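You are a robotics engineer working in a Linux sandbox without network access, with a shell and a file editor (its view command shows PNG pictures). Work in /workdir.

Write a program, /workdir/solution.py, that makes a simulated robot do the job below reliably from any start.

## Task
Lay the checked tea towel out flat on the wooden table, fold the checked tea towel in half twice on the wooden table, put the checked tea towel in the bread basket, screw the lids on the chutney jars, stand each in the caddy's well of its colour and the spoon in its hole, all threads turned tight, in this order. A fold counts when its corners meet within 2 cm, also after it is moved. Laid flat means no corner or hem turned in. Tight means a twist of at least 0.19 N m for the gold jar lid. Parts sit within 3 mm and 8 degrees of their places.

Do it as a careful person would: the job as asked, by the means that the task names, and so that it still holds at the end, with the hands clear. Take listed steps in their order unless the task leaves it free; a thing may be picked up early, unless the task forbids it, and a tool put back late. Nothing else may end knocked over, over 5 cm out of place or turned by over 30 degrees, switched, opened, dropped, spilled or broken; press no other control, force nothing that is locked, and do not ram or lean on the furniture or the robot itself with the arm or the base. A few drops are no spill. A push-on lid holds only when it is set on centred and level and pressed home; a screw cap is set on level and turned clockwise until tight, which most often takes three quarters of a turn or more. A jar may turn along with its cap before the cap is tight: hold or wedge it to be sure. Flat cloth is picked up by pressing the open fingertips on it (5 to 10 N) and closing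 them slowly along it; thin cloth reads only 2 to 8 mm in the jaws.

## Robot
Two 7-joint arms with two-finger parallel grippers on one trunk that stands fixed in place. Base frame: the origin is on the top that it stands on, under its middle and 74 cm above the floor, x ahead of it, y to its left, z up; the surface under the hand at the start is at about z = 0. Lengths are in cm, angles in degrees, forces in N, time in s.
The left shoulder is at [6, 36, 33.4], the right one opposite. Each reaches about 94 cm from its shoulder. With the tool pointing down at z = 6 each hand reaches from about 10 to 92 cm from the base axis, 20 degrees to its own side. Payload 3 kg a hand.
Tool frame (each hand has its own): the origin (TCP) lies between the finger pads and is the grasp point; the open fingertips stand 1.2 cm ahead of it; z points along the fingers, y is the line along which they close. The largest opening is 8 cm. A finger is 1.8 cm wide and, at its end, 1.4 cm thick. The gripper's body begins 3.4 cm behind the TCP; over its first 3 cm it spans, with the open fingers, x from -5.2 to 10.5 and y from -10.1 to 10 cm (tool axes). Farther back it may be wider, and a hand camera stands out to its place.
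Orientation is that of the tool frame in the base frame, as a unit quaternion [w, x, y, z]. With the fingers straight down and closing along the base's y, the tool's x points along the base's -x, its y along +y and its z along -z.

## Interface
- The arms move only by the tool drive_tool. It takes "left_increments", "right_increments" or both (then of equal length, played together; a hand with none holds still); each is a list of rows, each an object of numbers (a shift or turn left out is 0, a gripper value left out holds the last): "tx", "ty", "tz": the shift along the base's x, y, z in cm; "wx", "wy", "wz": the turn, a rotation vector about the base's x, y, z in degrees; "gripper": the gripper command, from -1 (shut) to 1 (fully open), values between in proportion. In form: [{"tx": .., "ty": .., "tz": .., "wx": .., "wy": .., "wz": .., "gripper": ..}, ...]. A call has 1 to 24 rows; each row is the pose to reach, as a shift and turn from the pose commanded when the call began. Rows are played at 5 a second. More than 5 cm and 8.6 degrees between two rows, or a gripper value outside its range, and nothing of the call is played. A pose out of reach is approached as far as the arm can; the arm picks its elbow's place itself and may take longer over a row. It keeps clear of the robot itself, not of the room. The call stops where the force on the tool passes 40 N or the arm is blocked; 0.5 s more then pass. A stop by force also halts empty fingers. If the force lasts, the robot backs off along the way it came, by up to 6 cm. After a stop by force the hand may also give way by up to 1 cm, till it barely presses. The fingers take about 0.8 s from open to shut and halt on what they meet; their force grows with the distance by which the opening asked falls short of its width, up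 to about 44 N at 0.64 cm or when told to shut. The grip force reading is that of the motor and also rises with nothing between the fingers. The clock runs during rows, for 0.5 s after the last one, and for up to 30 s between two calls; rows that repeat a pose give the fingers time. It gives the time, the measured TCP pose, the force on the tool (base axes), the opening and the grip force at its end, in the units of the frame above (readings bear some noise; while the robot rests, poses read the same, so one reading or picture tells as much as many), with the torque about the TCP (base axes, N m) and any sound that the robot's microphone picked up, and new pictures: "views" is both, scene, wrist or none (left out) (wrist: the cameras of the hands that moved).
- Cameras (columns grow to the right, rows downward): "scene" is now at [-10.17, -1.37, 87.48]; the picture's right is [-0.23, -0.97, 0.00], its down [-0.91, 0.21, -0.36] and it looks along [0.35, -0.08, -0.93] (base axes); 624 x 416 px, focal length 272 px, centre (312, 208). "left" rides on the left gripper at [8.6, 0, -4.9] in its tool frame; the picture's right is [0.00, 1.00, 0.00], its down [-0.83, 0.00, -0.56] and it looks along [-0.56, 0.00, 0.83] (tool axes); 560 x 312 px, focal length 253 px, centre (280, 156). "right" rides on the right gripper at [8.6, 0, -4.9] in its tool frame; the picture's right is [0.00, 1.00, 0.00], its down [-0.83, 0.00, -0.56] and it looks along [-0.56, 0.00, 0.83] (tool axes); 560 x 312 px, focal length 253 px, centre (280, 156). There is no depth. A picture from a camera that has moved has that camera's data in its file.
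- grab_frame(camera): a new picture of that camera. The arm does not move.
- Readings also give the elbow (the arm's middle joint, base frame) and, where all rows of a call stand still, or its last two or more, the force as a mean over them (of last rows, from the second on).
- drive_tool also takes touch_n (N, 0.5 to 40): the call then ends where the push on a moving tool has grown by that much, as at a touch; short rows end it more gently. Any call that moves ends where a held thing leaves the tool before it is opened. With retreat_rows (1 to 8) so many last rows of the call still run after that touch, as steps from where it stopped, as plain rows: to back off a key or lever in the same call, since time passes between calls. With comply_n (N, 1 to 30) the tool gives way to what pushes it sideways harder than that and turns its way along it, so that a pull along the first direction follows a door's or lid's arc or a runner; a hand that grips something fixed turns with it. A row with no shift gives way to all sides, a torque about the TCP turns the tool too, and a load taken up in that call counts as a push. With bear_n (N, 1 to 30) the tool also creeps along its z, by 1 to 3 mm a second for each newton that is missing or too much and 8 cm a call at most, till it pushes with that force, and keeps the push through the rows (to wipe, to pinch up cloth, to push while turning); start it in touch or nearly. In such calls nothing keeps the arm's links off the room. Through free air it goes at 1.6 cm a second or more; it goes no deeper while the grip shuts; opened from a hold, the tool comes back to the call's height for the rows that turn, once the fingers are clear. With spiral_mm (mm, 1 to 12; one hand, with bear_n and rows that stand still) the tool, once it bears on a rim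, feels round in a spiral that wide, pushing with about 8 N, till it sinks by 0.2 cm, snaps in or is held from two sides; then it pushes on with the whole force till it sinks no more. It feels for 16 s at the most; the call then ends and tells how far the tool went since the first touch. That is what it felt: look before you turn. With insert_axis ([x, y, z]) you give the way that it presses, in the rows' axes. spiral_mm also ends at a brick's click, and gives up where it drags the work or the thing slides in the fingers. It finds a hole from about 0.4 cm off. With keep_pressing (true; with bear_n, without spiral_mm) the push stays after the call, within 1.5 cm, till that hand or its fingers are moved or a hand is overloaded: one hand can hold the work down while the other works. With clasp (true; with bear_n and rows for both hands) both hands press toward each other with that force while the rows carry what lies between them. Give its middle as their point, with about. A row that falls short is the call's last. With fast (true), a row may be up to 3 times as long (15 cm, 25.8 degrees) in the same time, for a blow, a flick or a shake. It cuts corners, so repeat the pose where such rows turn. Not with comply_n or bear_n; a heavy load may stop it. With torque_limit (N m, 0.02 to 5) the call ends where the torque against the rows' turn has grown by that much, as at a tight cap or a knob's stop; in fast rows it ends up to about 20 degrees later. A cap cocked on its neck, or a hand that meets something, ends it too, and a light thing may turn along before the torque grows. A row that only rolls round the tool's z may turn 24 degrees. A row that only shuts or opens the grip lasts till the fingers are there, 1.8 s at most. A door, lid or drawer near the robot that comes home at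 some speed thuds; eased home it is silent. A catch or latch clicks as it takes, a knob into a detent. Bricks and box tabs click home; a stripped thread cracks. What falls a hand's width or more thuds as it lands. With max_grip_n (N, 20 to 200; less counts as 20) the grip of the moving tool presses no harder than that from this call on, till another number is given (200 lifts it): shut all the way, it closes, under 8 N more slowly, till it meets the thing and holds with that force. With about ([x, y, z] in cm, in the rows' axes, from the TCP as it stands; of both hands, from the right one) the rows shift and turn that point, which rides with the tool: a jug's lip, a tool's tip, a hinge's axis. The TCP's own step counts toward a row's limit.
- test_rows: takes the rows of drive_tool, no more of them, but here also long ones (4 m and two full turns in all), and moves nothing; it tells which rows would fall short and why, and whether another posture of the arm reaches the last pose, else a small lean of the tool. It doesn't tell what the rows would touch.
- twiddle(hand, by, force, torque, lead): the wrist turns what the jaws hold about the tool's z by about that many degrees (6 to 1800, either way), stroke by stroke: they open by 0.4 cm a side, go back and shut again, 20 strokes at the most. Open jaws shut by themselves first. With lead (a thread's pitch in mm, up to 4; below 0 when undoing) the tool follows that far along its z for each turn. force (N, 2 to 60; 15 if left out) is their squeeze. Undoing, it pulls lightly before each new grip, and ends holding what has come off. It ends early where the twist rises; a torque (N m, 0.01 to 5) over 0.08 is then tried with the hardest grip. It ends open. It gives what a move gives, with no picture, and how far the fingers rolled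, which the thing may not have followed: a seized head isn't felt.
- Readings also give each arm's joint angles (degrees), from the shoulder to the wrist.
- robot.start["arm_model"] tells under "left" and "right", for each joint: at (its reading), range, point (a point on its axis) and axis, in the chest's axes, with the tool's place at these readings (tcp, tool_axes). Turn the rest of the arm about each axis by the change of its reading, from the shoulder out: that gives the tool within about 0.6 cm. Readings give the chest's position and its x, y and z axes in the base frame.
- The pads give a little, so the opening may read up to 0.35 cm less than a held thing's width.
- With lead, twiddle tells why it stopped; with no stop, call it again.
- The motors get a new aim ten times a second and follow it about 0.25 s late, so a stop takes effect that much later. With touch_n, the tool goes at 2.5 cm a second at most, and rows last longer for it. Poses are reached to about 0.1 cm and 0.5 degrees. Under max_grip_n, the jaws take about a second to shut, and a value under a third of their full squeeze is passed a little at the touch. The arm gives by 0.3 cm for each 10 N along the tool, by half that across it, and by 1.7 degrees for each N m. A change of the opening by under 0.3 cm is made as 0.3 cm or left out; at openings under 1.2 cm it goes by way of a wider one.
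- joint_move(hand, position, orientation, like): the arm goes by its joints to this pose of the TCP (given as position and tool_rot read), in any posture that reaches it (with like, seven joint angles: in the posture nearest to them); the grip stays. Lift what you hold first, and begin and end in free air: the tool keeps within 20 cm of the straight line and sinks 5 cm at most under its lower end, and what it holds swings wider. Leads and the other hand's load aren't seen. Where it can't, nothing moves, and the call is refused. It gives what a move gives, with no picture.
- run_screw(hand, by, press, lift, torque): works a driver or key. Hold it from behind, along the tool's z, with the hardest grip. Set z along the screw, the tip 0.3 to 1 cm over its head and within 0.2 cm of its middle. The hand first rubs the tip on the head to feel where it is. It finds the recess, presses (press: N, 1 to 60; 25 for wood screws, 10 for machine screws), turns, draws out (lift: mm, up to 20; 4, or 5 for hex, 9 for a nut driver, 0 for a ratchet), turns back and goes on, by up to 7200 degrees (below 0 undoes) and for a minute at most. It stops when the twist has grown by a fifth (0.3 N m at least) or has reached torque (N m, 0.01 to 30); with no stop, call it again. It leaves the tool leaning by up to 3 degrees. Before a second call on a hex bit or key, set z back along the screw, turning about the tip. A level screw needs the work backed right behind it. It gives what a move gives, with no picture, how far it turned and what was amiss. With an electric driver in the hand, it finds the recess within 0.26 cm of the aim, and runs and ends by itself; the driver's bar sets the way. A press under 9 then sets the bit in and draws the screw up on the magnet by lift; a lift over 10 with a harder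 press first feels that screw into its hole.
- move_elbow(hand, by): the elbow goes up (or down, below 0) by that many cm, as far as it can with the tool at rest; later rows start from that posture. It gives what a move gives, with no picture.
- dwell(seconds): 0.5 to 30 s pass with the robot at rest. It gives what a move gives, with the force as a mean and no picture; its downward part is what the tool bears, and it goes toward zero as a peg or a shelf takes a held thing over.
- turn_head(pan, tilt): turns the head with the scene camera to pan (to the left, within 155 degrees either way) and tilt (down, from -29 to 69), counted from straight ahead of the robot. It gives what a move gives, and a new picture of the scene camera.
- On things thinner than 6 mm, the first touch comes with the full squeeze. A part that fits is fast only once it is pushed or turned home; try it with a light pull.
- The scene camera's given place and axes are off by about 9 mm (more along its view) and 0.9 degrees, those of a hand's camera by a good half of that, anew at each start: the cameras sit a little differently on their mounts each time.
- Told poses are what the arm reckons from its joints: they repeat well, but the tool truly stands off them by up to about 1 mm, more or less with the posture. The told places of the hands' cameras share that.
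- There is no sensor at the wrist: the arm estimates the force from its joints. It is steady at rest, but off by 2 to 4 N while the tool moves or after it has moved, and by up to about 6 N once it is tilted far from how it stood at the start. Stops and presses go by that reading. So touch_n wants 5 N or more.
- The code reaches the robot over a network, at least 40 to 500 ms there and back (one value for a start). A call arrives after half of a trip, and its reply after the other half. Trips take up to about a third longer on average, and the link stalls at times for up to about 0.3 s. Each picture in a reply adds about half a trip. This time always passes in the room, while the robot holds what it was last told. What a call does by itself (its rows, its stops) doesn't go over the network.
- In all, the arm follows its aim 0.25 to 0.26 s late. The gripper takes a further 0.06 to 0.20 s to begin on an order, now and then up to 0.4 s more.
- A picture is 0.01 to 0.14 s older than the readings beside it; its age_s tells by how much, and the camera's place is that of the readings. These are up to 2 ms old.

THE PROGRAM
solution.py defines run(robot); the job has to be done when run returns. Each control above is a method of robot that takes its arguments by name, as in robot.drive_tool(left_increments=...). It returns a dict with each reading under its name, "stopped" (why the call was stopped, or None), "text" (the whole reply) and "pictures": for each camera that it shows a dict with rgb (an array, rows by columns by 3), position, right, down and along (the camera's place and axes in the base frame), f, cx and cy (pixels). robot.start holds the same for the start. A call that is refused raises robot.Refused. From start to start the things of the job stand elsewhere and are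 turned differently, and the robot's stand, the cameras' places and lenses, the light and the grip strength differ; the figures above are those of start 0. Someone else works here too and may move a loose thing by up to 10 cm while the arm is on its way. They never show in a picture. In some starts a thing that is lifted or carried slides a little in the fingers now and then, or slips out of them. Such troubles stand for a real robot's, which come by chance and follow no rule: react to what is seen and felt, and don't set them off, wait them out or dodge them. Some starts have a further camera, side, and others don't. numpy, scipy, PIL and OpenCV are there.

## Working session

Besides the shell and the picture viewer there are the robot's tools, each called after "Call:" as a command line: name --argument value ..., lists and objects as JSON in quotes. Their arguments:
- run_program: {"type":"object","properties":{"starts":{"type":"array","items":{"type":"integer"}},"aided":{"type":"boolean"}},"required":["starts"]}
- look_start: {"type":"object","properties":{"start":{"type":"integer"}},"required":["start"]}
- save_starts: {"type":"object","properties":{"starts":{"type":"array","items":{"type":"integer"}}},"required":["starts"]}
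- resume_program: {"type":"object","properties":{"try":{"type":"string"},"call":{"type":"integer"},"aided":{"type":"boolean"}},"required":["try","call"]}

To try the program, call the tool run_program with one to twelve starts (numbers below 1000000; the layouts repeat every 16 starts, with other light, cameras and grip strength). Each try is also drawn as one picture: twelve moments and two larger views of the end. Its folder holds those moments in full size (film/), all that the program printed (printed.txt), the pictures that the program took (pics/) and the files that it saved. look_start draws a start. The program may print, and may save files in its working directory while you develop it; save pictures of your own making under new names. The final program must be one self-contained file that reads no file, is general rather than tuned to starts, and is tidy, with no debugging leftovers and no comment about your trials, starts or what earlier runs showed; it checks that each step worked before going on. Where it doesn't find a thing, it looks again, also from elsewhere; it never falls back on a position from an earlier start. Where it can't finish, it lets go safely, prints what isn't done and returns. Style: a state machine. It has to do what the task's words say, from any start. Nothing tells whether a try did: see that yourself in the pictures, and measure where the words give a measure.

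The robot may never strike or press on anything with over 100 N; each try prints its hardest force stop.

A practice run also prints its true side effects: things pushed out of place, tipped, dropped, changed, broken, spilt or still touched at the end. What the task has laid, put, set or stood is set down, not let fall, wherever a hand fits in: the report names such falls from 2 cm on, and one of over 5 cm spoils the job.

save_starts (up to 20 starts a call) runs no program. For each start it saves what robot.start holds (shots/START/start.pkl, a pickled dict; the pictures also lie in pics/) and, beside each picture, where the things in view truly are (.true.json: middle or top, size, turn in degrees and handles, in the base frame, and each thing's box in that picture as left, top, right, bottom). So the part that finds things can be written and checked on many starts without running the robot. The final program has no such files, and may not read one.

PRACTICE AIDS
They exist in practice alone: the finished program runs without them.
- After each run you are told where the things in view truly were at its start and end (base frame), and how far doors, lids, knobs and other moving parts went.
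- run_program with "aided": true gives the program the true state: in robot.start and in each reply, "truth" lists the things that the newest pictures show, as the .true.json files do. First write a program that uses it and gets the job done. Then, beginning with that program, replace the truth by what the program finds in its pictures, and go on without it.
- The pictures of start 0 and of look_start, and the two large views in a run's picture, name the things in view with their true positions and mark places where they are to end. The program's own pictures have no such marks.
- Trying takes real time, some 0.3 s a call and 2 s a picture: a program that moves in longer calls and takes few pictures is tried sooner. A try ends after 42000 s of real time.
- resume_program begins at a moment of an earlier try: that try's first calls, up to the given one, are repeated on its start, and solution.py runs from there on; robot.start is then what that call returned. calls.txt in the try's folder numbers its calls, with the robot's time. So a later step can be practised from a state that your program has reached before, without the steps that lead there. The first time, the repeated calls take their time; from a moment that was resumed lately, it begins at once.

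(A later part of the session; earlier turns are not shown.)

```bash
cd /workdir && cat src/h_jars.py src/z_main.py
```

```text
# ---------------------------------------------------------------- the jars and the spoon

BENCH = vec(22, 10)  # about the middle between the tray and the caddy
LID_OPENING = 6.5
THREAD_DEPTH = 0.23  # a lid sinks at least this far as it runs down its thread
SPOON_GRIP_HEIGHT, SPOON_LEAN = 8.3, -40.0
SPOON_WAITS = pose((55, 37), 11, 35, SPOON_LEAN)
OPEN, CAPPED, TIGHT, STOOD = "open", "capped", "tight", "stood"


class JarWork:
    """States for the jars and the spoon. Each one returns the state that follows.

    The spoon stands too close to the jars for a hand to work on them, so the left hand takes it
    first and holds it aside while the right hand closes the jars and stands them in the caddy.
    """

    def __init__(self, worker):
        self.worker = worker
        self.caddy = None
        self.jars = {}  # colour: middle
        self.stage = dict.fromkeys(COLOURS, OPEN)
        self.lids = []  # (middle, level of the top) of the loose lids
        self.loose_height = {}  # colour: the hand's height while it bore on the lid before the first turn
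        self.holder = None
        self.spoon_tip = None  # where the held spoon's tip is from the TCP, ahead and to the left
        self.spoon_grasp = None  # the pose at which the left hand took the spoon
        self.spoon_turn = 0.0  # how far that was turned from square to its bowl
        self.spoon_lean = SPOON_LEAN  # the hand's lean that holds the spoon upright
        self.spoon_stood = False
        self.colour = COLOURS[0]  # the jar that is being worked on
        self.taken_at = None  # the pose at which the right hand took what it holds

    def undone(self):
        steps = [f"screwing the lid on the {c} jar" for c in COLOURS if self.stage[c] in (OPEN, CAPPED)]
        steps += [f"standing the {c} jar in its well" for c in COLOURS if self.stage[c] != STOOD]
        return steps + ([] if self.spoon_stood else ["standing the spoon in its hole"])

    # ---- looking

    def search(self, hand, find, what, *first):
        """Looks down from one place after another until `find` sees what it is after."""
        places = [(BENCH + vec(*shift), 36) for shift in ((0, 0), (6, -9), (7, 7), (-4, -5), (18, 0))]
        for xy, height in (*first, *places):
            try:
                found = find(self.worker.look_down(hand, xy, height, -26.0))
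            except Setback:
                continue
            if found is not None:
                return found
        raise Setback(f"{what} is not to be seen")

    def calibrate_cameras(self):
        """Learns how each hand's camera sits, from views of the caddy at several turns and heights."""
        worker = self.worker
        worker.move(left=[pose((45, 10), 32, -20), PARKED["left"]], right=PARKED["right"])
        for hand, side in (("right", 1), ("left", -1)):
            worker.lenses[hand].mount = np.zeros(6)
            self.caddy = Caddy(*self.search(hand, lambda view: find_empty_wells(view, BENCH, 25), "the caddy"))
            sightings = []
            for yaw, ahead, height, lean in ((140, 0, 23, -22), (105, 5, 34, -30), (90, -3, 23, -24),
                                             (40, -9, 24, -12), (10, 4, 34, -32), (-25, 0, 23, -30)):
                goal = view_pose(self.caddy.centre + ahead * toward(side * yaw), height, side * yaw, lean)
                path = worker.route(hand, goal, 16.0)
                if path is not None:
                    worker.move(**{hand: path})
                    view = worker.view(hand)
                    wells = find_empty_wells(view, self.caddy.centre, 12)
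                    sightings += [] if wells is None else [(view, np.array(wells))]
            if len(sightings) < 3 or calibrate(worker.lenses[hand], sightings) > 0.25:
                raise Setback(f"the {hand} camera's views of the caddy don't agree")
            worker.park(hand)

    def take_stock(self, view):
        """Notes where the caddy, the jars and the loose lids are; None unless this view shows them all."""
        lids = find_lids(view, BENCH, 30)
        caddy = self.caddy_in(view, lids)
        if caddy is None:
            return None
        jars = {c: caddy.wells[c] if self.stage[c] == STOOD else find_open_jar(view, c, BENCH, 30, caddy)
                for c in COLOURS}
        high = [xy for xy, level in lids if level > 5 and all(j is None or norm(xy - j) > 2 for j in jars.values())]
        covered = [c for c in COLOURS if jars[c] is None]
        if len(high) < len(covered) or any(c not in self.jars for c in covered):
            return None
        choice = min(itertools.permutations(high, len(covered)),
                     key=lambda spots: sum(norm(xy - self.jars[c]) ** 0.5 for c, xy in zip(covered, spots)))
        jars.update(zip(covered, choice))
        loose = [(xy, level) for xy, level in lids if all(norm(xy - jar) > 2 for jar in jars.values())]
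        stage = {c: CAPPED if c in covered and self.stage[c] == OPEN else self.stage[c] for c in COLOURS}
        stage.update({c: OPEN for c in COLOURS if c not in covered and stage[c] != STOOD})
        if not loose and OPEN in stage.values():
            return None
        self.caddy, self.jars, self.lids, self.stage = caddy, jars, loose, stage
        return True

    def caddy_in(self, view, lids):
        """The caddy, from its empty wells and from the lids of the jars that stand in it."""
        if STOOD not in self.stage.values():
            wells = find_empty_wells(view, self.caddy.centre, 16)
            return wells and Caddy(*wells)
        top = WELL_FLOOR + CLOSED_JAR_HEIGHT
        tops = [view.ground(view.project(with_height(xy, level)), top) for xy, level in lids if level > 5]
        options = [tops if self.stage[c] == STOOD else
                   [find_well(view, xy) for xy in find_discs(view, c, WELL_FLOOR, 2.1, self.caddy.wells[c], 14)]
                   for c in COLOURS]
        caddies = [Caddy(green, red) for green, red in itertools.product(*options)
                   if green is not None and red is not None and abs(norm(red - green) - 2 * WELL_OFFSET) < 0.5]
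        caddies = [caddy for caddy in caddies if caddy.along @ self.caddy.along > 0.5]
        return min(caddies, key=lambda caddy: norm(caddy.centre - self.caddy.centre), default=None)

    def find_caddy(self, hand):
        near = (self.caddy.centre, 24)
        self.caddy = self.search(hand, lambda v: self.caddy_in(v, find_lids(v, BENCH, 30)), "the caddy", near)

    def find_jar(self, over):
        """Measures where the jar in hand stands, from straight above it."""
        near = self.jars[self.colour]
        view = self.worker.look_down("right", near, 21, over=over)
        if self.stage[self.colour] == OPEN:
            jar = find_open_jar(view, self.colour, near, 2.0, self.caddy)
        else:
            jar = find_lid(view, near, TRAY_FLOOR + CLOSED_JAR_HEIGHT)
        if jar is None:
            raise Setback(f"the {self.colour} jar is no longer where it was")
        self.jars[self.colour] = jar
        return jar

    def posts(self, but=vec(np.inf, 0)):
        """What stands on the table, as upright posts, leaving out the thing at `but`."""
        posts = [(*xy, LID_RADIUS, 6.3) for xy in self.jars.values()] + [(*xy, LID_RADIUS, z) for xy, z in self.lids]
        posts = [post for post in posts if norm(post[:2] - but) > 1.5]
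        if norm(self.holder - but) > 1.5:
            posts.append((*self.holder, 1.2, HOLDER_TOP))
        if norm(self.caddy.centre - but) > 6.5:
            posts += [(*(self.caddy.centre + d * self.caddy.along), 4.4, CADDY_TOP) for d in (-4, 0, 4)]
        return posts

    def holds_spoon(self):
        return self.spoon_tip is not None and self.worker.holds("left", 0.4, 1.2)

    # ---- states

    def choose_step(self):
        if self.spoon_stood:
            return self.check_result
        if not self.holds_spoon():
            return self.take_spoon if self.spoon_grasp is None else self.pick_up_spoon
        if all(stage == STOOD for stage in self.stage.values()):
            return self.stand_spoon
        self.worker.raise_elbows(*HANDS)
        self.search("right", self.take_stock, "a jar, a lid or the caddy")
        for stage, state, order in ((CAPPED, self.screw_lid, COLOURS), (OPEN, self.cap_jar, COLOURS),
                                    (TIGHT, self.stand_jar, COLOURS[::-1])):
            for self.colour in order:
                if self.stage[self.colour] == stage:
                    return state
        return self.choose_step

    def take_spoon(self):
        worker = self.worker
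        worker.park("right")
        self.search("left", self.take_stock, "a jar, a lid or the caddy")
        self.holder = self.search("left", lambda view: find_spoon(view, BENCH, 22, self.caddy), "the spoon")
        square = nearest_turn(heading(self.jars["green"] - self.jars["red"]) - 90, -90, 180)
        yaws = sorted(range(-130, -45, 3), key=lambda yaw: abs(yaw - square) / 100 - min(1.0, clearance(
            pose(self.holder, SPOON_GRIP_HEIGHT, yaw, SPOON_LEAN), 3, self.posts(self.holder))))
        over = SPOON_TOP + 4
        looks = [view_pose(self.holder + 6.5 * toward(yaw), 26, yaw, SPOON_LEAN) for yaw in yaws]
        yaw = worker.travel("left", looks, over, opening=3.0)[3]
        foot = find_spoon(worker.view("left"), self.holder, 2.5, self.caddy)
        if foot is None:
            raise Setback("the spoon is no longer where it was")

        grasp = pose(foot, SPOON_GRIP_HEIGHT, yaw, SPOON_LEAN)
        worker.move(left=[at_height(backed_off(grasp, 5), over), backed_off(grasp, 5)])
        if not worker.move(left=grasp, step=1.5, touch_n=8):
            worker.move(left=backed_off(grasp, 5))
            raise Setback("something is in the way to the spoon")
        grasp = self.close_on_spoon()
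        self.holder, self.spoon_tip, self.spoon_turn, self.spoon_lean = foot, np.zeros(2), yaw - square, SPOON_LEAN
        worker.move(left=shifted(grasp, z=3), step=1.0)
        worker.move(left=[shifted(grasp, z=7), view_pose(foot, grasp[2] + 16.3, yaw, SPOON_LEAN)], step=2.5)
        socket = find_hole(worker.view("left"), foot, HOLDER_TOP)
        offset = (foot if socket is None else socket) - grasp[:2]
        self.spoon_tip = vec(offset @ toward(yaw), offset @ toward(yaw + 90))
        worker.move(left=[pose((40, 22), 16, yaw, SPOON_LEAN), SPOON_WAITS], step=3.0)
        return self.choose_step

    def close_on_spoon(self):
        worker = self.worker
        worker.grip("left", 0, max_grip_n=30)
        if not worker.holds("left", 0.4, 1.2):
            self.let_go_of_spoon()
            raise Setback("the fingers missed the spoon")
        self.spoon_grasp = worker.pose("left")
        return self.spoon_grasp

    def let_go_of_spoon(self):
        self.spoon_tip = None
        self.worker.grip("left", 3.0)
        away = backed_off(self.worker.pose("left"), 4.5)
        self.worker.move(left=[away, at_height(away, SPOON_TOP + 4)], step=2.0)

    def pick_up_spoon(self):
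        """Takes the fallen spoon aslant, so that the wrist can turn it upright. Without room for that, it is moved first."""
        worker, self.spoon_tip = self.worker, None
        worker.park("right")
        worker.move(left=at_height(worker.pose("left"), 20), opening=3.0)
        try:
            tip, bowl = self.search("left", find_fallen_spoon, "the spoon", (vec(55, 32), 36), (vec(40, 22), 34))
        except Setback:
            return self.check_result if set(self.stage.values()) == {STOOD} else self.take_spoon
        middle, across = (tip + bowl)[:2] / 2, left_of(unit(bowl - tip))
        ends = measure_spoon([worker.look_down("left", middle + side * across, 24, over=12) for side in (-4.5, 4.5)])
        if ends is None:
            raise Setback("the spoon is no longer where it was")
        above = worker.travel("left", [shifted(p, z=1.5) for p in self.spoon_grasps(*ends)], over=12, opening=2.4, step=3.0)
        worker.feel_down("left", above[2] - 2.6, step=0.25)
        worker.move(left=shifted(worker.pose("left"), z=0.12))
        grasp = self.close_on_spoon()
        worker.move(left=shifted(grasp, z=7), step=1.5)
        if grasp[4] > SPOON_LEAN:
            yaw = nearest_turn(grasp[3] - heading(bowl - tip) - 120, -45)
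            worker.travel("left", pose((50, 30), grasp[2] + 1.5, yaw, grasp[4]), over=grasp[2] + 7, step=3.0)
            worker.feel_down("left", FINGERTIP, step=0.3)
            self.let_go_of_spoon()
            return self.pick_up_spoon
        self.spoon_tip = vec(contact_height(grasp, 0) - STEM_RADIUS + 0.15, 0)
        self.spoon_turn, self.spoon_lean = 0.0, grasp[4] + 90
        worker.travel("left", SPOON_WAITS, over=grasp[2] + 7, step=3.0)
        return self.choose_step

    def spoon_grasps(self, tip, bowl):
        """The grasps of a lying spoon that leave room for the hand, the best first."""
        axis, grasps = unit(bowl - tip), []
        aslant = [(SPOON_LEAN - 5, SPOON_GRIP_HEIGHT - TRAY_FLOOR, 0)] if abs(axis[2]) < 0.05 else []
        for lean, along, turn in aslant + list(itertools.product((0, -20, 20), (6.5, 4, 8.3, 1.5), (0, 180))):
            point = tip + along * axis
            p = pose(point, 0, nearest_turn(heading(axis) + turn, mid_yaw("left", point)), lean)
            grasps.append(at_height(p, point[2] - STEM_RADIUS + contact_height(p, 0)))
        grasps = [p for p in grasps if min(clearance(p, 2.4, self.posts()), room_at_back(p)) > 0.2]
        if not grasps:
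            raise Setback("there is no room for the hand at the spoon")
        return grasps

    def take_lid(self, lid, top):
        """Takes a lid by its rim with the right hand, at a turn and lean that keep clear of its neighbours."""
        worker, posts, z = self.worker, self.posts(lid), top + 0.1
        middle = mid_yaw("right", lid)
        grasps = [pose(lid, z, yaw, lean) for yaw in np.arange(middle - 130, middle + 101, 10) for lean in (0, 12, 20)]
        grasps.sort(key=lambda g: abs(g[3] - 110) / 300 + g[4] / 100 - min(0.8, clearance(g, LID_OPENING, posts)))
        worker.travel("right", HUB["right"], over=12, opening=LID_OPENING)
        grasp = next((g for g in grasps[:40] if worker.reaches("right", [at_height(g, z + 9), g])), None)
        if grasp is None:
            raise Setback("the lid is out of reach")
        worker.move(right=at_height(grasp, z + 9))
        lid = find_lid(worker.view("right"), lid, top, reach=1.2)
        if lid is None:
            raise Setback("the lid is no longer where it was")
        worker.move(right=pose(lid, z + 5, *grasp[3:]))
        if worker.feel_down("right", z - 0.5, step=1.0) > z + 0.75:
            raise Setback("the fingers did not get down beside the lid")
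        worker.move(right=shifted(worker.pose("right"), z=0.1))
        self.close_on("lid")
        worker.lift("right", z + 8, step=2.0)

    def close_on(self, what):
        self.worker.grip("right", 0, max_grip_n=200)
        if not self.worker.holds("right", 4.9, 5.7):
            raise Setback(f"the fingers missed the {what}")
        self.taken_at = self.worker.pose("right")

    def let_go(self, z):
        self.worker.grip("right", LID_OPENING + 0.3)
        self.taken_at = None
        self.worker.lift("right", z)

    def cap_jar(self):
        worker = self.worker
        lid, top = min(self.lids, key=lambda found: norm(found[0] - self.jars[self.colour]))
        self.take_lid(lid, top)
        lean, rest = self.taken_at[4], self.taken_at[2] - top + TRAY_FLOOR + JAR_HEIGHT + 0.7
        jar = self.find_jar(over=11)
        worker.travel("right", [pose(jar, rest + 1.8, yaw, lean) for yaw in (90, 50, 130)], over=10)
        if worker.feel_down("right", rest - 1.0, step=0.3) > rest + 0.2:  # it stands on the neck's rim
            worker.play({"right": [{"tz": 0.0}] * 2}, bear_n=10, spiral_mm=4, insert_axis=[0.0, 0.0, -1.0])
        if not rest - 0.9 < worker.pose("right")[2] < rest + 1.4:
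            raise Setback("the lid did not come to rest on the jar")
        self.let_go(11)
        self.stage[self.colour] = CAPPED
        self.loose_height.pop(self.colour, None)
        return self.screw_lid

    def press_on_lid(self, jar):
        """Sets the open fingertips on the lid and bears on it; returns the hand's height."""
        worker, lowest = self.worker, CLOSED_JAR_HEIGHT + FINGERTIP
        starts = [pose(jar, lowest + 2.4, mid_yaw("right", jar) + turn) for turn in (135, 100, 60)]
        worker.travel("right", starts, over=lowest + 2.4, opening=3.6)
        if not lowest - 0.4 < worker.feel_down("right", lowest - 0.5, step=0.4) < lowest + 1.9:
            raise Setback("the fingertips did not meet the lid")
        worker.play({"right": [{"tz": 0.0}] * 6}, bear_n=30)
        return worker.pose("right")[2]

    def turn_lid(self, jar, angle):
        """Turns the lid while the press keeps the jar from turning along, then eases off."""
        worker, sign = self.worker, math.copysign(1, angle)
        worker.play({"right": [{"wz": sign * 10.0 * i} for i in range(1, 5)]}, bear_n=30)
        drift, count = jar - worker.pose("right")[:2], math.ceil((abs(angle) - 40) / 13)
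        rows = [{"wz": (angle - sign * 40) * i / count, "tx": drift[0] * min(1, i / 4), "ty": drift[1] * min(1, i / 4)}
                for i in range(1, count + 1)]
        worker.play({"right": rows}, bear_n=30)

    def ease_off(self):
        self.worker.play({"right": [{"tz": z} for z in (0.5, 1.0, 2.4)]})

    def screw_lid(self):
        """Runs the lid down its thread, then turns on under a firm press till the jar slips on its base."""
        jar = self.find_jar(over=11)
        loose = self.loose_height.setdefault(self.colour, self.press_on_lid(jar))
        for stroke, angle in enumerate((-235, -235, -235, -235)):
            self.turn_lid(jar, angle)
            self.ease_off()
            if loose - self.press_on_lid(jar) > THREAD_DEPTH and stroke > 0:
                self.turn_lid(jar, -60)
                self.worker.play({"right": [{"tz": -0.2, "wz": -6.0 * i} for i in range(-1, 9) if i]})
                self.ease_off()
                self.stage[self.colour] = TIGHT
                return self.choose_step
        self.ease_off()
        return self.reseat_lid

    def reseat_lid(self):
        """Undoes a lid that would not run down, lifts it off and sets it on anew."""
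        worker, jar = self.worker, self.find_jar(over=11)
        for _ in range(3):
            worker.travel("right", pose(jar, 9.3, mid_yaw("right", jar) - 110), over=9.3, opening=3.6)
            worker.feel_down("right", CLOSED_JAR_HEIGHT + FINGERTIP - 0.5, step=0.4)
            self.turn_lid(jar, 200)
            self.ease_off()
        self.lids = [(self.find_jar(over=11), TRAY_FLOOR + JAR_HEIGHT + 0.7)]
        self.stage[self.colour] = OPEN
        return self.cap_jar

    def stand_jar(self):
        worker = self.worker
        self.find_caddy("right")
        jar, well = self.find_jar(over=11), self.caddy.wells[self.colour]
        posts, z = self.posts(jar), TRAY_FLOOR + CLOSED_JAR_HEIGHT - 1.0
        across = nearest_turn(self.caddy.yaw + 90, 160, 180)
        yaws = sorted(np.arange(across - 180, across + 41, 10), key=lambda yaw: abs(yaw - across) / 300 - min(
            0.8, clearance(pose(jar, z, yaw), LID_OPENING, posts)))
        worker.travel("right", [pose(jar, z + 4, yaw) for yaw in yaws], over=z + 4, opening=LID_OPENING)
        if worker.feel_down("right", z, step=1.0) > z + 0.4:
            raise Setback("the fingers did not get down beside the jar")
        self.close_on("jar")

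        seated = self.taken_at[2] - TRAY_FLOOR + WELL_FLOOR
        path = self.way_to_well(jar, well, seated + 3.3, across)
        worker.lift("right", path[0][2], step=1.5)
        worker.move(right=path, step=2.5)
        for force in (6, 9, 13, 17):
            if worker.feel_down("right", seated - 0.7, step=0.35, force=force) < seated + 0.3:
                break
        if worker.pose("right")[2] > seated + 1.2:
            raise Setback("the jar did not slide into its well")
        worker.move(right=shifted(worker.pose("right"), z=0.1))
        self.let_go(12)
        view = worker.look_down("right", well, 21, over=12)
        if find_lid(view, well, WELL_FLOOR + CLOSED_JAR_HEIGHT, reach=1.0) is None:
            self.jars[self.colour] = well
            raise Setback("the jar does not stand in its well")
        self.stage[self.colour] = STOOD
        return self.choose_step

    def way_to_well(self, jar, well, z, across):
        """Poses that carry a jar low round the other jar, or else over it."""
        other = next(xy for colour, xy in self.jars.items() if colour != self.colour)
        side = toward(self.caddy.yaw) * math.copysign(1, (jar - well) @ toward(self.caddy.yaw))
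        for corners in ([well + 7 * side], [jar - 7 * side, well + 7 * side]):
            points = [jar] + corners + [well]
            line = np.concatenate([np.linspace(a, b, 20) for a, b in zip(points, points[1:])])
            if np.linalg.norm(line - other, axis=1).min() > 2 * LID_RADIUS + 1.0:
                break
        else:
            points, z = [jar, well], z + 3.6
        return [pose(jar, z, self.taken_at[3])] + [pose(xy, z, across) for xy in points[1:]]

    def stand_spoon(self):
        worker = self.worker
        worker.park("right")
        seated = SPOON_GRIP_HEIGHT - TRAY_FLOOR + WELL_FLOOR
        worker.travel("left", pose((38, 20), 17, -90, SPOON_LEAN), over=14, step=3.0)
        yaws = sorted(range(-150, -45, 3), key=lambda yaw: abs(yaw - self.caddy.yaw - self.spoon_turn))
        yaw = next((yaw for yaw in yaws if worker.reaches("left", [
            view_pose(self.caddy.hole, 25.5, yaw, SPOON_LEAN), pose(self.caddy.hole, seated, yaw, self.spoon_lean)])), None)
        if yaw is None:
            raise Setback("the spoon's hole is out of reach")

        def hole_in(view):
            caddy = self.caddy_in(view, find_lids(view, BENCH, 30))
            self.caddy = caddy or self.caddy
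            return caddy and (caddy.hole, find_hole(view, caddy.hole, CADDY_TOP - 0.1))

        for height in (34, 25.5):
            beside = self.caddy.hole + 2.0 * toward(yaw + 90) * (self.spoon_lean > 0)  # where the spoon would hide it
            worker.travel("left", view_pose(beside, height, yaw, SPOON_LEAN), over=16, step=3.0)
            found = hole_in(worker.view("left"))
        if found is None:
            raise Setback("the caddy is not to be seen")
        self.lower_spoon(found[0] if found[1] is None else (found[0] + found[1]) / 2, yaw, seated, CADDY_TOP - WELL_FLOOR)
        self.spoon_stood = True
        return self.check_result

    def lower_spoon(self, hole, yaw, seated, depth):
        """Feels the spoon's tip into a hole of this depth, lets go and draws the hand away."""
        worker = self.worker
        aim = hole - self.spoon_tip[0] * toward(yaw) - self.spoon_tip[1] * toward(yaw + 90)
        worker.move(left=pose(aim, seated + 8, yaw, self.spoon_lean), step=2.5)
        highest = 0.0
        for shift in [np.zeros(2)] + [r * toward(yaw + a) for r in (0.3, 0.6) for a in (0, 180, 90, 270, 45, 225)]:
            worker.move(left=pose(aim + shift, max(highest, seated + depth + 0.8) + 0.7, yaw, self.spoon_lean), step=2.0)
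            z = worker.feel_down("left", seated - 0.5, step=0.3)
            highest = max(highest, z)
            if z < max(seated + 1.0, highest - 1.2):
                break
            worker.lift("left", z + 1.0)
        else:
            worker.lift("left", 17)
            raise Setback("the spoon did not find its hole")
        self.let_go_of_spoon()

    def check_result(self):
        self.find_caddy("left")
        view = self.worker.look_down("left", self.caddy.hole + 2.0 * toward(self.caddy.yaw), 28, over=17)
        self.spoon_stood = spoon_stands(view, self.caddy.hole)
        if not self.spoon_stood:
            raise Setback("the spoon does not stand in its hole")
        return None

    def recover(self):
        """Puts back what the right hand still holds, and gets it clear."""
        worker = self.worker
        if self.taken_at is not None and worker.holds("right", 4.5, 5.7):
            worker.travel("right", shifted(self.taken_at, z=2.5), over=self.taken_at[2] + 7, step=2.5)
            worker.feel_down("right", self.taken_at[2] - 1.0, step=0.4)
        if worker.pose("right")[2] < 12:
            self.let_go(12)
        self.taken_at = None

    def put_spoon_back(self):
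        """Frees the left hand if it still holds the spoon."""
        worker = self.worker
        if not worker.holds("left", 0.4, 1.2) or self.spoon_grasp is None:
            return
        worker.park("right")
        worker.travel("left", shifted(self.spoon_grasp, z=4), over=17, step=3.0)
        if self.spoon_grasp[2] > SPOON_GRIP_HEIGHT - 0.5:
            self.lower_spoon(self.holder, self.spoon_grasp[3], SPOON_GRIP_HEIGHT, HOLDER_TOP - TRAY_FLOOR)
        else:
            worker.feel_down("left", FINGERTIP, step=0.3)
            self.let_go_of_spoon()


def backed_off(p, distance):
    """The pose that lies this far back along the fingers."""
    return np.r_[p[:3] - distance * rotation(p).apply([0, 0, 1]), p[3:]]


# ---------------------------------------------------------------- the state machine

def work_through(work, state, restart, patience):
    """Runs states till one returns None. After a setback it recovers and goes on from `restart`."""
    for _ in range(patience):
        try:
            state = state()
        except Setback as setback:
            print(f"{state.__name__}: {setback}")
            with contextlib.suppress(Setback):
                work.recover()
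            state = restart
        if state is None:
            return True
    return False


def run(robot):
    worker = Worker(robot)
    towel, jars = TowelWork(worker), JarWork(worker)

    def get_ready():
        jars.calibrate_cameras()
        jars.search("left", jars.take_stock, "a jar, a lid or the caddy")
        worker.posts = [(*xy, *size) for xy in jars.jars.values() for size in ((5.0, 2.7), (2.7, 5.7))]

    for work, state, patience in ((jars, get_ready, 4), (towel, towel.survey, 70), (jars, jars.choose_step, 40)):
        if not work_through(work, state, state, patience):
            for let_go in (work.recover, jars.put_spoon_back):
                with contextlib.suppress(Setback):
                    let_go()
            break
    for hand in HANDS:
        with contextlib.suppress(Setback):
            worker.park(hand)
    undone = towel.undone() + jars.undone()
    print("Not done: " + "; ".join(undone) + "." if undone else "The job is done.")
```

```bash
cd /workdir && sed -n 1,330p src/g_towel.py
```

```text
# ---------------------------------------------------------------- the towel

CLEAR_AREA = vec(57.0, 29.2)  # the middle of the free part of the table that both hands reach
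ROOM = vec(38.0, 5.0), vec(76.7, 53.0)  # the least and greatest x and y that the spread towel is slid to
HANG_HEIGHT = 53.0
EDGE_INSET, EDGE_OPENING = 3.9, 4.5  # how far inside an edge the inner finger is set, and the jaws' opening
CRUMPLED, FLAT, HALVED, QUARTERED, IN_BASKET = range(5)
SIZE = {FLAT: (WIDTH, LENGTH), HALVED: (WIDTH / 2 + 0.5, LENGTH + 0.3), QUARTERED: (WIDTH / 2 + 0.6, LENGTH / 2 + 0.6)}
TOLERANCE = {FLAT: 1.6, HALVED: 2.2, QUARTERED: 2.2}  # how far the outline may stray before a stage counts as lost
LAYERS = {CRUMPLED: 1, FLAT: 1, HALVED: 2, QUARTERED: 4}
TABLE_EDGE, OVERHANG = 50.4, 2.7  # the table's left edge, and how far cloth stands over it without drooping
PLACE = {FLAT: vec(59.5, 29.8), HALVED: vec(46.0, TABLE_EDGE + OVERHANG - 7.8), QUARTERED: vec(55.5, TABLE_EDGE + OVERHANG - 7.8)}
LEEWAY = {FLAT: (0.7, 0.9, 7.0), HALVED: (1.5, 0.4, 1.5), QUARTERED: (3.0, 0.7, 4.0)}  # in x, y and yaw
FLAP = 4.3  # how much cloth a fold takes into the jaws
DRAWN_TO = 20.1  # how near the far edge comes to where the lifted one lay; nearer if the jaws took more
HOLD = 1.6  # how far from their ends corners are gripped by the faces
TURN_OVER = [(-0.9, 0.3, -95, -60), (-0.6, 0.65, -100, -35), (-0.1, 0.88, -110, -15), (0.4, 0.75, -110, -10),
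             (0.75, 0.45, -110, 0), (0.93, 0.22, -100, 30), (1.0, 0.13, -100, 58)]  # ahead and up from the crease, lean, roll
SWEEP = [(4.9, 2.8, 1.05), (10.5, 8.3, 1.1), (20, 17.5, 1.2)]  # from the crease, from the open side, and up
GIVING, TAKING = pose((37, -14), 29, -60, 55), pose((38.15, -16.0), 27.2, -60, -60)
INTO_BASKET = [(23, 27, -58, -56, 0), (23, 24.5, -58, -56, 0), (18, 20, -58, -56, -10), (11.5, 13.5, -64, -48, -20),
               (5, 8, -75, -32, -22), (1.5, 5.3, -84, -20, -19), (0, 4.4, -87, -15, -17)]  # way still to go, z, yaw, lean, roll


def abreast(span, stations):
    """Paths for both hands side by side along y, from stations (x, y of the middle, z, tilt toward +x, lean).

    The lean tips the right hand, and with it its camera, over the towel and away from what stands beside it.
    """
    return {"left": [pose((x, y + span / 2), z, -90, 0, tilt) for x, y, z, tilt, _ in stations],
            "right": [pose((x, y - span / 2), z, 90, -lean, -tilt) for x, y, z, tilt, lean in stations]}


def hanging_from(xy, z=HANG_HEIGHT):
    """The left hand's pose for holding the towel up over a place, leaning outward to keep the wrist low."""
    return pose(xy, z, heading(np.asarray(xy) - SHOULDER["left"]), 50 * z / HANG_HEIGHT)


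def across_corner(corner, opening):
    """The grasp that closes across a corner's axis, with both fingers on the cloth."""
    return pose(corner.xy + (opening - 1.2) * toward(corner.inward), 0, corner.inward)


def along_edge(corner, side, offset=2.0):
    """The grasp that gathers an edge next to its corner; `side` is 1 for the corner's left edge, -1 for its right."""
    along, inward = corner.inward + 45 * side, corner.inward - 45 * side
    return pose(corner.xy + offset * toward(along) + (EDGE_INSET - EDGE_OPENING / 2) * toward(inward), 0, along)


def near_grasp(hand, corner):
    """The grasp at this hand's end of an edge that faces the robot."""
    return along_edge(corner, 1 if hand == "right" else -1)


class Fold:
    """Places the hands for the first fold. Distances count from `origin` along `way`, toward the edge that stays."""

    HOLDS = {"left": (18.5, 0, 0.96), "right": (-17.5, -15, 1.0)}  # how far left of the middle, lean, a factor on heights

    def __init__(self, origin, way):
        self.origin, self.way = origin, way

    def point(self, along, left=0.0):
        return self.origin + np.multiply.outer(along, self.way) + np.multiply.outer(left, left_of(self.way))

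    def pose(self, hand, along, z):
        side, lean, factor = self.HOLDS[hand]
        xy = self.point(along, side)
        return pose(xy, factor * z, nearest_turn(heading(-side * left_of(self.way)), mid_yaw(hand, xy)), lean)

    def paths(self, stations):
        return {hand: [self.pose(hand, *station) for station in stations] for hand in HANDS}


class TowelWork:
    """States for the towel. Each one returns the state that follows.

    The towel is hung from one corner to find the opposite one, stretched between these two to bring
    out a third, and spread from a long edge. Both hands fold it, and the right one trails it into the basket.
    """

    def __init__(self, worker):
        self.worker = worker
        self.stage = CRUMPLED
        self.towel = None
        self.box = None
        self.basket = None
        self.laid = self.smoothed = 0  # how often it was laid down since it hung, and smoothed since it was laid down
        overview = Towel(View(worker.reading["pictures"]["scene"], Lens()), vec(37, -20), 55, last_row=np.inf)
        self.place = overview.centre if overview.found else CLEAR_AREA  # where the towel was last seen

    def undone(self):
        return ["laying the towel flat", "folding the towel once", "folding the towel again",
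                "putting the towel in the basket"][self.stage:]

    # ---- looking

    def look(self, hand, xy, height, reach=32.0):
        """The towel as seen from above a place."""
        yaws = [0.0] if norm(xy - CLEAR_AREA) < 1 else heading(xy - SHOULDER[hand]) + vec(0, -40, 40)
        self.worker.travel(hand, [view_pose(xy - height * math.tan(math.radians(27.5 + lean)) * toward(yaw), height, yaw, lean)
                                  for lean in (-18.5, -5, 10) for yaw in yaws], over=14.0)
        return Towel(self.worker.view(hand), xy, reach)

    def look_over(self, xy):
        """The towel as seen over a place by the hand on that side, with the other one out of the way."""
        if xy[1] < -34:
            self.worker.park("left")
            return Towel(self.worker.look_down("right", xy, 42, -26.0, over=22.0), xy)
        self.worker.park("right")
        if xy[1] > 36 and self.stage > FLAT:
            return Towel(self.worker.look_down("left", vec(min(xy[0], 64), xy[1]), 36, -26.0, yaws=(90, 70)), xy)
        return self.look("left", CLEAR_AREA if norm(xy - CLEAR_AREA) < 12 else xy, 47 if xy[1] > 0 else 38)

    def find_towel(self):
        """Looks from one place after another till a picture shows all of the towel."""
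        places = [self.place, CLEAR_AREA, vec(35, 0), vec(28, -22), vec(35, -55), vec(30, 30)]
        for _ in range(9):
            xy = places.pop(0)
            with contextlib.suppress(OutOfReach):
                towel = self.look_over(xy)
                if towel.found and towel.area > 60:
                    self.towel, self.place = towel, towel.centre
                    if towel.whole or norm(towel.centre - xy) < 3:
                        return towel
                    places.insert(0, towel.centre)
            places.append(xy)
        raise Setback("the towel is not to be seen")

    def look_at_basket(self):
        """Looks down from one place after another till the basket is seen from above; returns that view."""
        places = [vec(25, -55), vec(30, -75), vec(30, -30), vec(50, -70)]
        places = places if self.basket is None else [self.basket.centre] + places
        while places:
            xy = places.pop(0)
            with contextlib.suppress(OutOfReach):
                view = self.worker.look_down("right", xy, 42, -26.0, over=22.0)
                self.basket = find_basket(view, xy, 22)
                if self.basket is not None:
                    return view
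        raise Setback("the basket is not to be seen")

    def look_close(self, hand):
        """The towel as the hand sees it from over its grasp; it has to lie where it was seen before."""
        here = self.worker.pose(hand)[:2]
        towel = Towel(self.worker.view(hand), here, 16.0)
        if towel.found:
            expected = self.towel.rim[towel.grid.at(towel.in_sight, self.towel.rim) > 0.9]
            gaps = np.linalg.norm(expected[::3, None] - towel.outline[::3], axis=2).min(axis=1)
            if len(gaps) and np.percentile(gaps, 60) < 1.2:
                return towel
        raise Setback("the towel is no longer where it was")

    def confirm(self, hand, corner):
        """The same corner as the hand's camera sees it from close by."""
        return next((seen for seen in self.look_close(hand).corners() if norm(seen.xy - corner.xy) < 2.0), corner)

    def misfit(self, stage):
        """How far the towel's outline is from the rectangle that it makes at this stage."""
        self.box, stray = self.towel.rectangle()
        size = vec(self.box.depth, self.box.breadth)
        return max(stray, *np.abs((size if stage == FLAT else np.sort(size)) - SIZE[stage]))

    def way_back(self):
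        """The shift in x and y and the turn that bring the towel to the place for its next step."""
        x, y = PLACE[self.stage] - self.box.centre
        return vec(min(x, ROOM[1][0] - self.box.corners()[:, 0].max()), y, -self.box.yaw)

    def near_edge(self):
        """The corners of a long edge that faces the robot, one for each hand, or None."""
        corners = self.towel.corners(0.55)
        pairs = list(itertools.permutations(corners, 2))
        pairs += [(corner, self.towel.edge_end(corner, side))[::side] for corner in corners for side in (1, -1)]
        for right, left in filter(all, pairs):
            along = heading(left.xy - right.xy)
            turns = (nearest_turn(right.inward - along + 45, 0), nearest_turn(left.inward - along + 135, 0))
            if LENGTH - 3.5 < norm(left.xy - right.xy) < LENGTH + 1 and abs(along - 90) < 30 and max(map(abs, turns)) < 33:
                return {"left": left, "right": right}
        return None

    def free_corner(self, hand):
        """A corner of the towel, or else one of its tips, that this hand can pinch; or None.

        Hung from a corner whose long edge is its right one, the towel later shows a long edge uppermost.
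        """
        towel = self.towel
        tips = [towel.tip(toward(heading(vec(55, 10) - towel.centre) + turn)) for turn in (0, 60, -60, 120, -120, 180)]
        return next((corner for corner in sorted(towel.corners(0.6), key=towel.long_side) + tips
                     if norm(corner.xy - SHOULDER[hand]) > 42 and self.placed(hand, across_corner(corner, 5.0)) is not None), None)

    # ---- handling

    def placed(self, hand, grasp):
        """The grasp within the wrist's range, leant and turned as little as keeps the hand clear; or None."""
        middle = mid_yaw(hand, grasp)
        yaws = np.clip(nearest_turn(grasp[3], middle) + vec(0, 15, -15, 30, -30), middle - YAW_RANGE, middle + YAW_RANGE)
        options = [pose(grasp, 1.3, yaw, lean) for yaw in yaws for lean in (0, -8, -15, -25)]
        return next((p for p in options if self.worker.is_free(p) and 33 < norm(p[:2] - SHOULDER[hand]) < 78), None)

    def hover(self, grasps, opening):
        """Brings the hands over their grasps; returns these as the hands can take them."""
        grasps = {hand: self.placed(hand, p) for hand, p in grasps.items()}
        if any(p is None for p in grasps.values()):
            raise Setback("there is no room for the hand at the towel")
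        for hand in sorted(grasps):
            self.worker.travel(hand, at_height(grasps[hand], 13), over=13, opening=opening)
        return grasps

    def pinch_corner(self, hand, corner):
        """Pinches a corner across its axis, a little wider and farther in after each miss."""
        for opening in (5.0, 5.5, 6.0):
            grasp = self.hover({hand: across_corner(corner, opening)}, opening)[hand]
            corner = self.confirm(hand, corner)
            if self.worker.pinch({hand: pose(across_corner(corner, opening), *grasp[2:])}, opening):
                return
        raise Setback("the towel's corner could not be pinched")

    def pinch_edges(self, corners, grasp_at):
        """Pinches next to these corners, given for each hand. A hand that misses tries again, wider."""
        grasps = self.hover({hand: grasp_at(hand, corner) for hand, corner in corners.items()}, EDGE_OPENING)
        grasps = {hand: pose(grasp_at(hand, self.confirm(hand, corners[hand])), *p[2:]) for hand, p in grasps.items()}
        for extra in (0.0, 0.5, 1.0):
            if self.worker.pinch(grasps, EDGE_OPENING + extra):
                return
            grasps = {hand: p for hand, p in grasps.items() if not self.worker.has_cloth(hand)}
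        raise Setback("the towel could not be pinched")

    def span(self):
        return norm(self.worker.pose("left")[:2] - self.worker.pose("right")[:2])

    def tauten(self, longest):
        """Draws the left hand away from the right till the cloth pulls; returns how far apart they end."""
        worker = self.worker
        left, right = worker.pose("left"), worker.pose("right")
        if not worker.move(left=pose((left[0], right[1] + longest), *left[2:]), step=0.4, opening=0, touch_n=6):
            worker.move(left=shifted(worker.pose("left"), (0, -1.0)), opening=0)
        worker.check_cloth(*HANDS)
        return self.span()

    def slide(self, xy, shift, turn, yaw):
        """Presses the left hand's open fingertips on the towel here, draws it along and turns it."""
        worker = self.worker
        yaws = nearest_turn(yaw, mid_yaw("left", xy) - turn / 2, 180) + vec(0, 30, -30, 60, -60, 90, -90)
        presses = [pose(xy, 0, yaw, 15 * math.cos(math.radians(yaw)) * (xy[0] > 60)) for yaw in yaws]
        presses = [at_height(p, contact_height(p, LAYERS[self.stage]) - 0.3) for p in presses]
        press = next((p for p in presses if all(worker.is_free(shifted(p, k * shift, 0, k * turn), 8.0) for k in (0, 0.5, 1))), None)
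        if press is None:
            raise Setback("there is no room for the hand at the towel")
        worker.travel("left", at_height(press, 3), over=12, opening=8.0)
        worker.move(left=press, step=0.3)
        shares = np.linspace(0, 1, 1 + min(MAX_ROWS, int(1 + norm(shift) / 0.7 + abs(turn) / 2)))[1:]
        worker.play({"left": [dict(zip(ROW_KEYS, vec(*(k * shift), 0, 0, 0, k * (2 - k) * turn))) for k in shares]})
        worker.lift("left", 10)
        self.place = self.place + shift

    def draw(self, shift, turn=0.0):
        """Slides and turns the towel: a spread one by its leading side, a strip nearer to the end that has farther to go."""
        box, offset = self.box, np.zeros(2)
        if self.stage <= FLAT:
            shares = np.abs([unit(shift) @ box.ahead, unit(shift) @ box.left])
            room = (vec(box.depth, box.breadth) / 2 - np.maximum(3.0, 1.5 + 5.4 * shares[::-1])) / (shares + 1e-6)
            offset = room.min() * unit(shift)
        elif self.stage == HALVED:
            offset = np.clip(turn * shift[1] / 4, -4, 9) * box.ahead
        way = shift + norm(offset) * toward(heading(offset) + turn) - offset
        self.slide(box.centre + offset, way, turn, box.yaw + 90 if self.stage == HALVED else heading(shift))

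    def grip_overhang(self, grasp):
        """Takes all layers that stand over the table's edge by their faces. Drawing back as it closes combs their tips out."""
        worker = self.worker
        grasp = pose((grasp[0], TABLE_EDGE + FINGERTIP + 0.25), 0.1, *grasp[3:])
        worker.move(left=[pose(grasp, 22, grasp[3]), shifted(grasp, (0, 8), 11), shifted(grasp, (0, 5))], opening=6.5)
        worker.move(left=grasp, step=1.0, touch_n=8)
        worker.shut_gently("left", vec(0, 0.5, 0.4))

    def take_edge(self, fold):
        """Scoops up the cloth next to both ends of the edge that is to be folded over."""
        worker, missing = self.worker, HANDS
        if not all(worker.is_free(fold.pose(hand, FLAP - 2.75, FINGERTIP)) for hand in HANDS):
            raise Setback("there is no room for the hands at the towel")
        for hand, z in zip(HANDS, (13, 8)):
            worker.travel(hand, fold.pose(hand, FLAP - 2.75, z), over=z + 2, opening=5.5)
        self.look_close("left")
        for _ in range(3):
            worker.scoop({hand: fold.pose(hand, FLAP, 0) for hand in missing}, -fold.way, 5.5)
            missing = [hand for hand in missing if not worker.has_cloth(hand)]
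            if not missing:
                return
        raise Setback("the towel's edge could not be taken")

    def far_edge(self, guess, way):
        """The middle of the edge that trails on the table, and the way toward it; each camera gives what is near it."""
        points = [np.empty((0, 2))]
        for hand in HANDS:
            towel = Towel(self.worker.view(hand), guess, LENGTH / 2 + 12, z=0.25, last_row=np.inf)
            if towel.found:
                points.append(towel.rim[np.abs((towel.rim - self.worker.pose(hand)[:2]) @ left_of(way)) < 19])
        return fit_end(np.concatenate(points), guess, way, LENGTH)

    def wipe_open(self, fold, flap):
        """Lets go of a folded-over edge. The trailing finger catches its turned-back hem, lifts it over and presses it.

        A step gives that finger's place from where the cloth was pinned, its height over the cloth and the jaws' opening.
        """
        back_off = [(-0.9, 1.3, 2.0), (-1.5, 1.3, 4.0), (-2.0, 1.3, 6.0)] + [(-2.2, 1.3, 8.0)] * 4
        stroke = [(-2.2, 0.6), (-2.2, 0.25), (-1.4, 0.2), (-0.6, 0.2), (0.2, 0.2), (0.9, 0.25), (1.6, 0.4), (2.3, 0.7),
                  (3.0, 0.95), (3.7, 0.9), (4.2, 0.6)] + [(FLAP, up) for up in (0.25, 0.0, -0.2, -0.28, 1.0, 3.0)]

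        def at(hand, along, up, width):
            roll = np.interp(along, (0.2, 3.0), (4, 13))
            p = fold.pose(hand, along + np.interp(along, (0, FLAP), (-flap, -FLAP)) + width / 2, 0)
            slope = math.sin(math.radians(roll))
            z = contact_height(p, 2) + up + (width / 2 + 1.4) * slope
            return tipped(shifted(p, -FINGERTIP * slope * fold.way, z), fold.way, roll)

        for steps in (back_off, [(along, up, np.clip(6.3 - along, 2.7, 8.0)) for along, up in stroke]):
            self.worker.play_grips({hand: [self.worker.pose(hand)] + [at(hand, *step) for step in steps] for hand in HANDS},
                                   [step[2] for step in steps])
        self.worker.move(**{hand: shifted(self.worker.pose(hand), -3 * fold.way, 8) for hand in HANDS})

    def stroke_down(self, xy, stroke):
        """Strokes a corner flat with the left hand's shut fingers, and presses it at the stroke's end."""
        worker, press = self.worker, pose(xy, FINGERTIP + 2.4 * PLY, heading(stroke) - 90)
        worker.travel("left", shifted(press, -stroke, 4), over=press[2] + 6, opening=0)
        worker.move(left=[shifted(press, -stroke, 0.7), shifted(press, z=0.25)], step=1.0)
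        worker.move(left=[shifted(press, z=-0.25), shifted(press, z=0.4)], step=0.3)
        worker.lift("left", 8)
```

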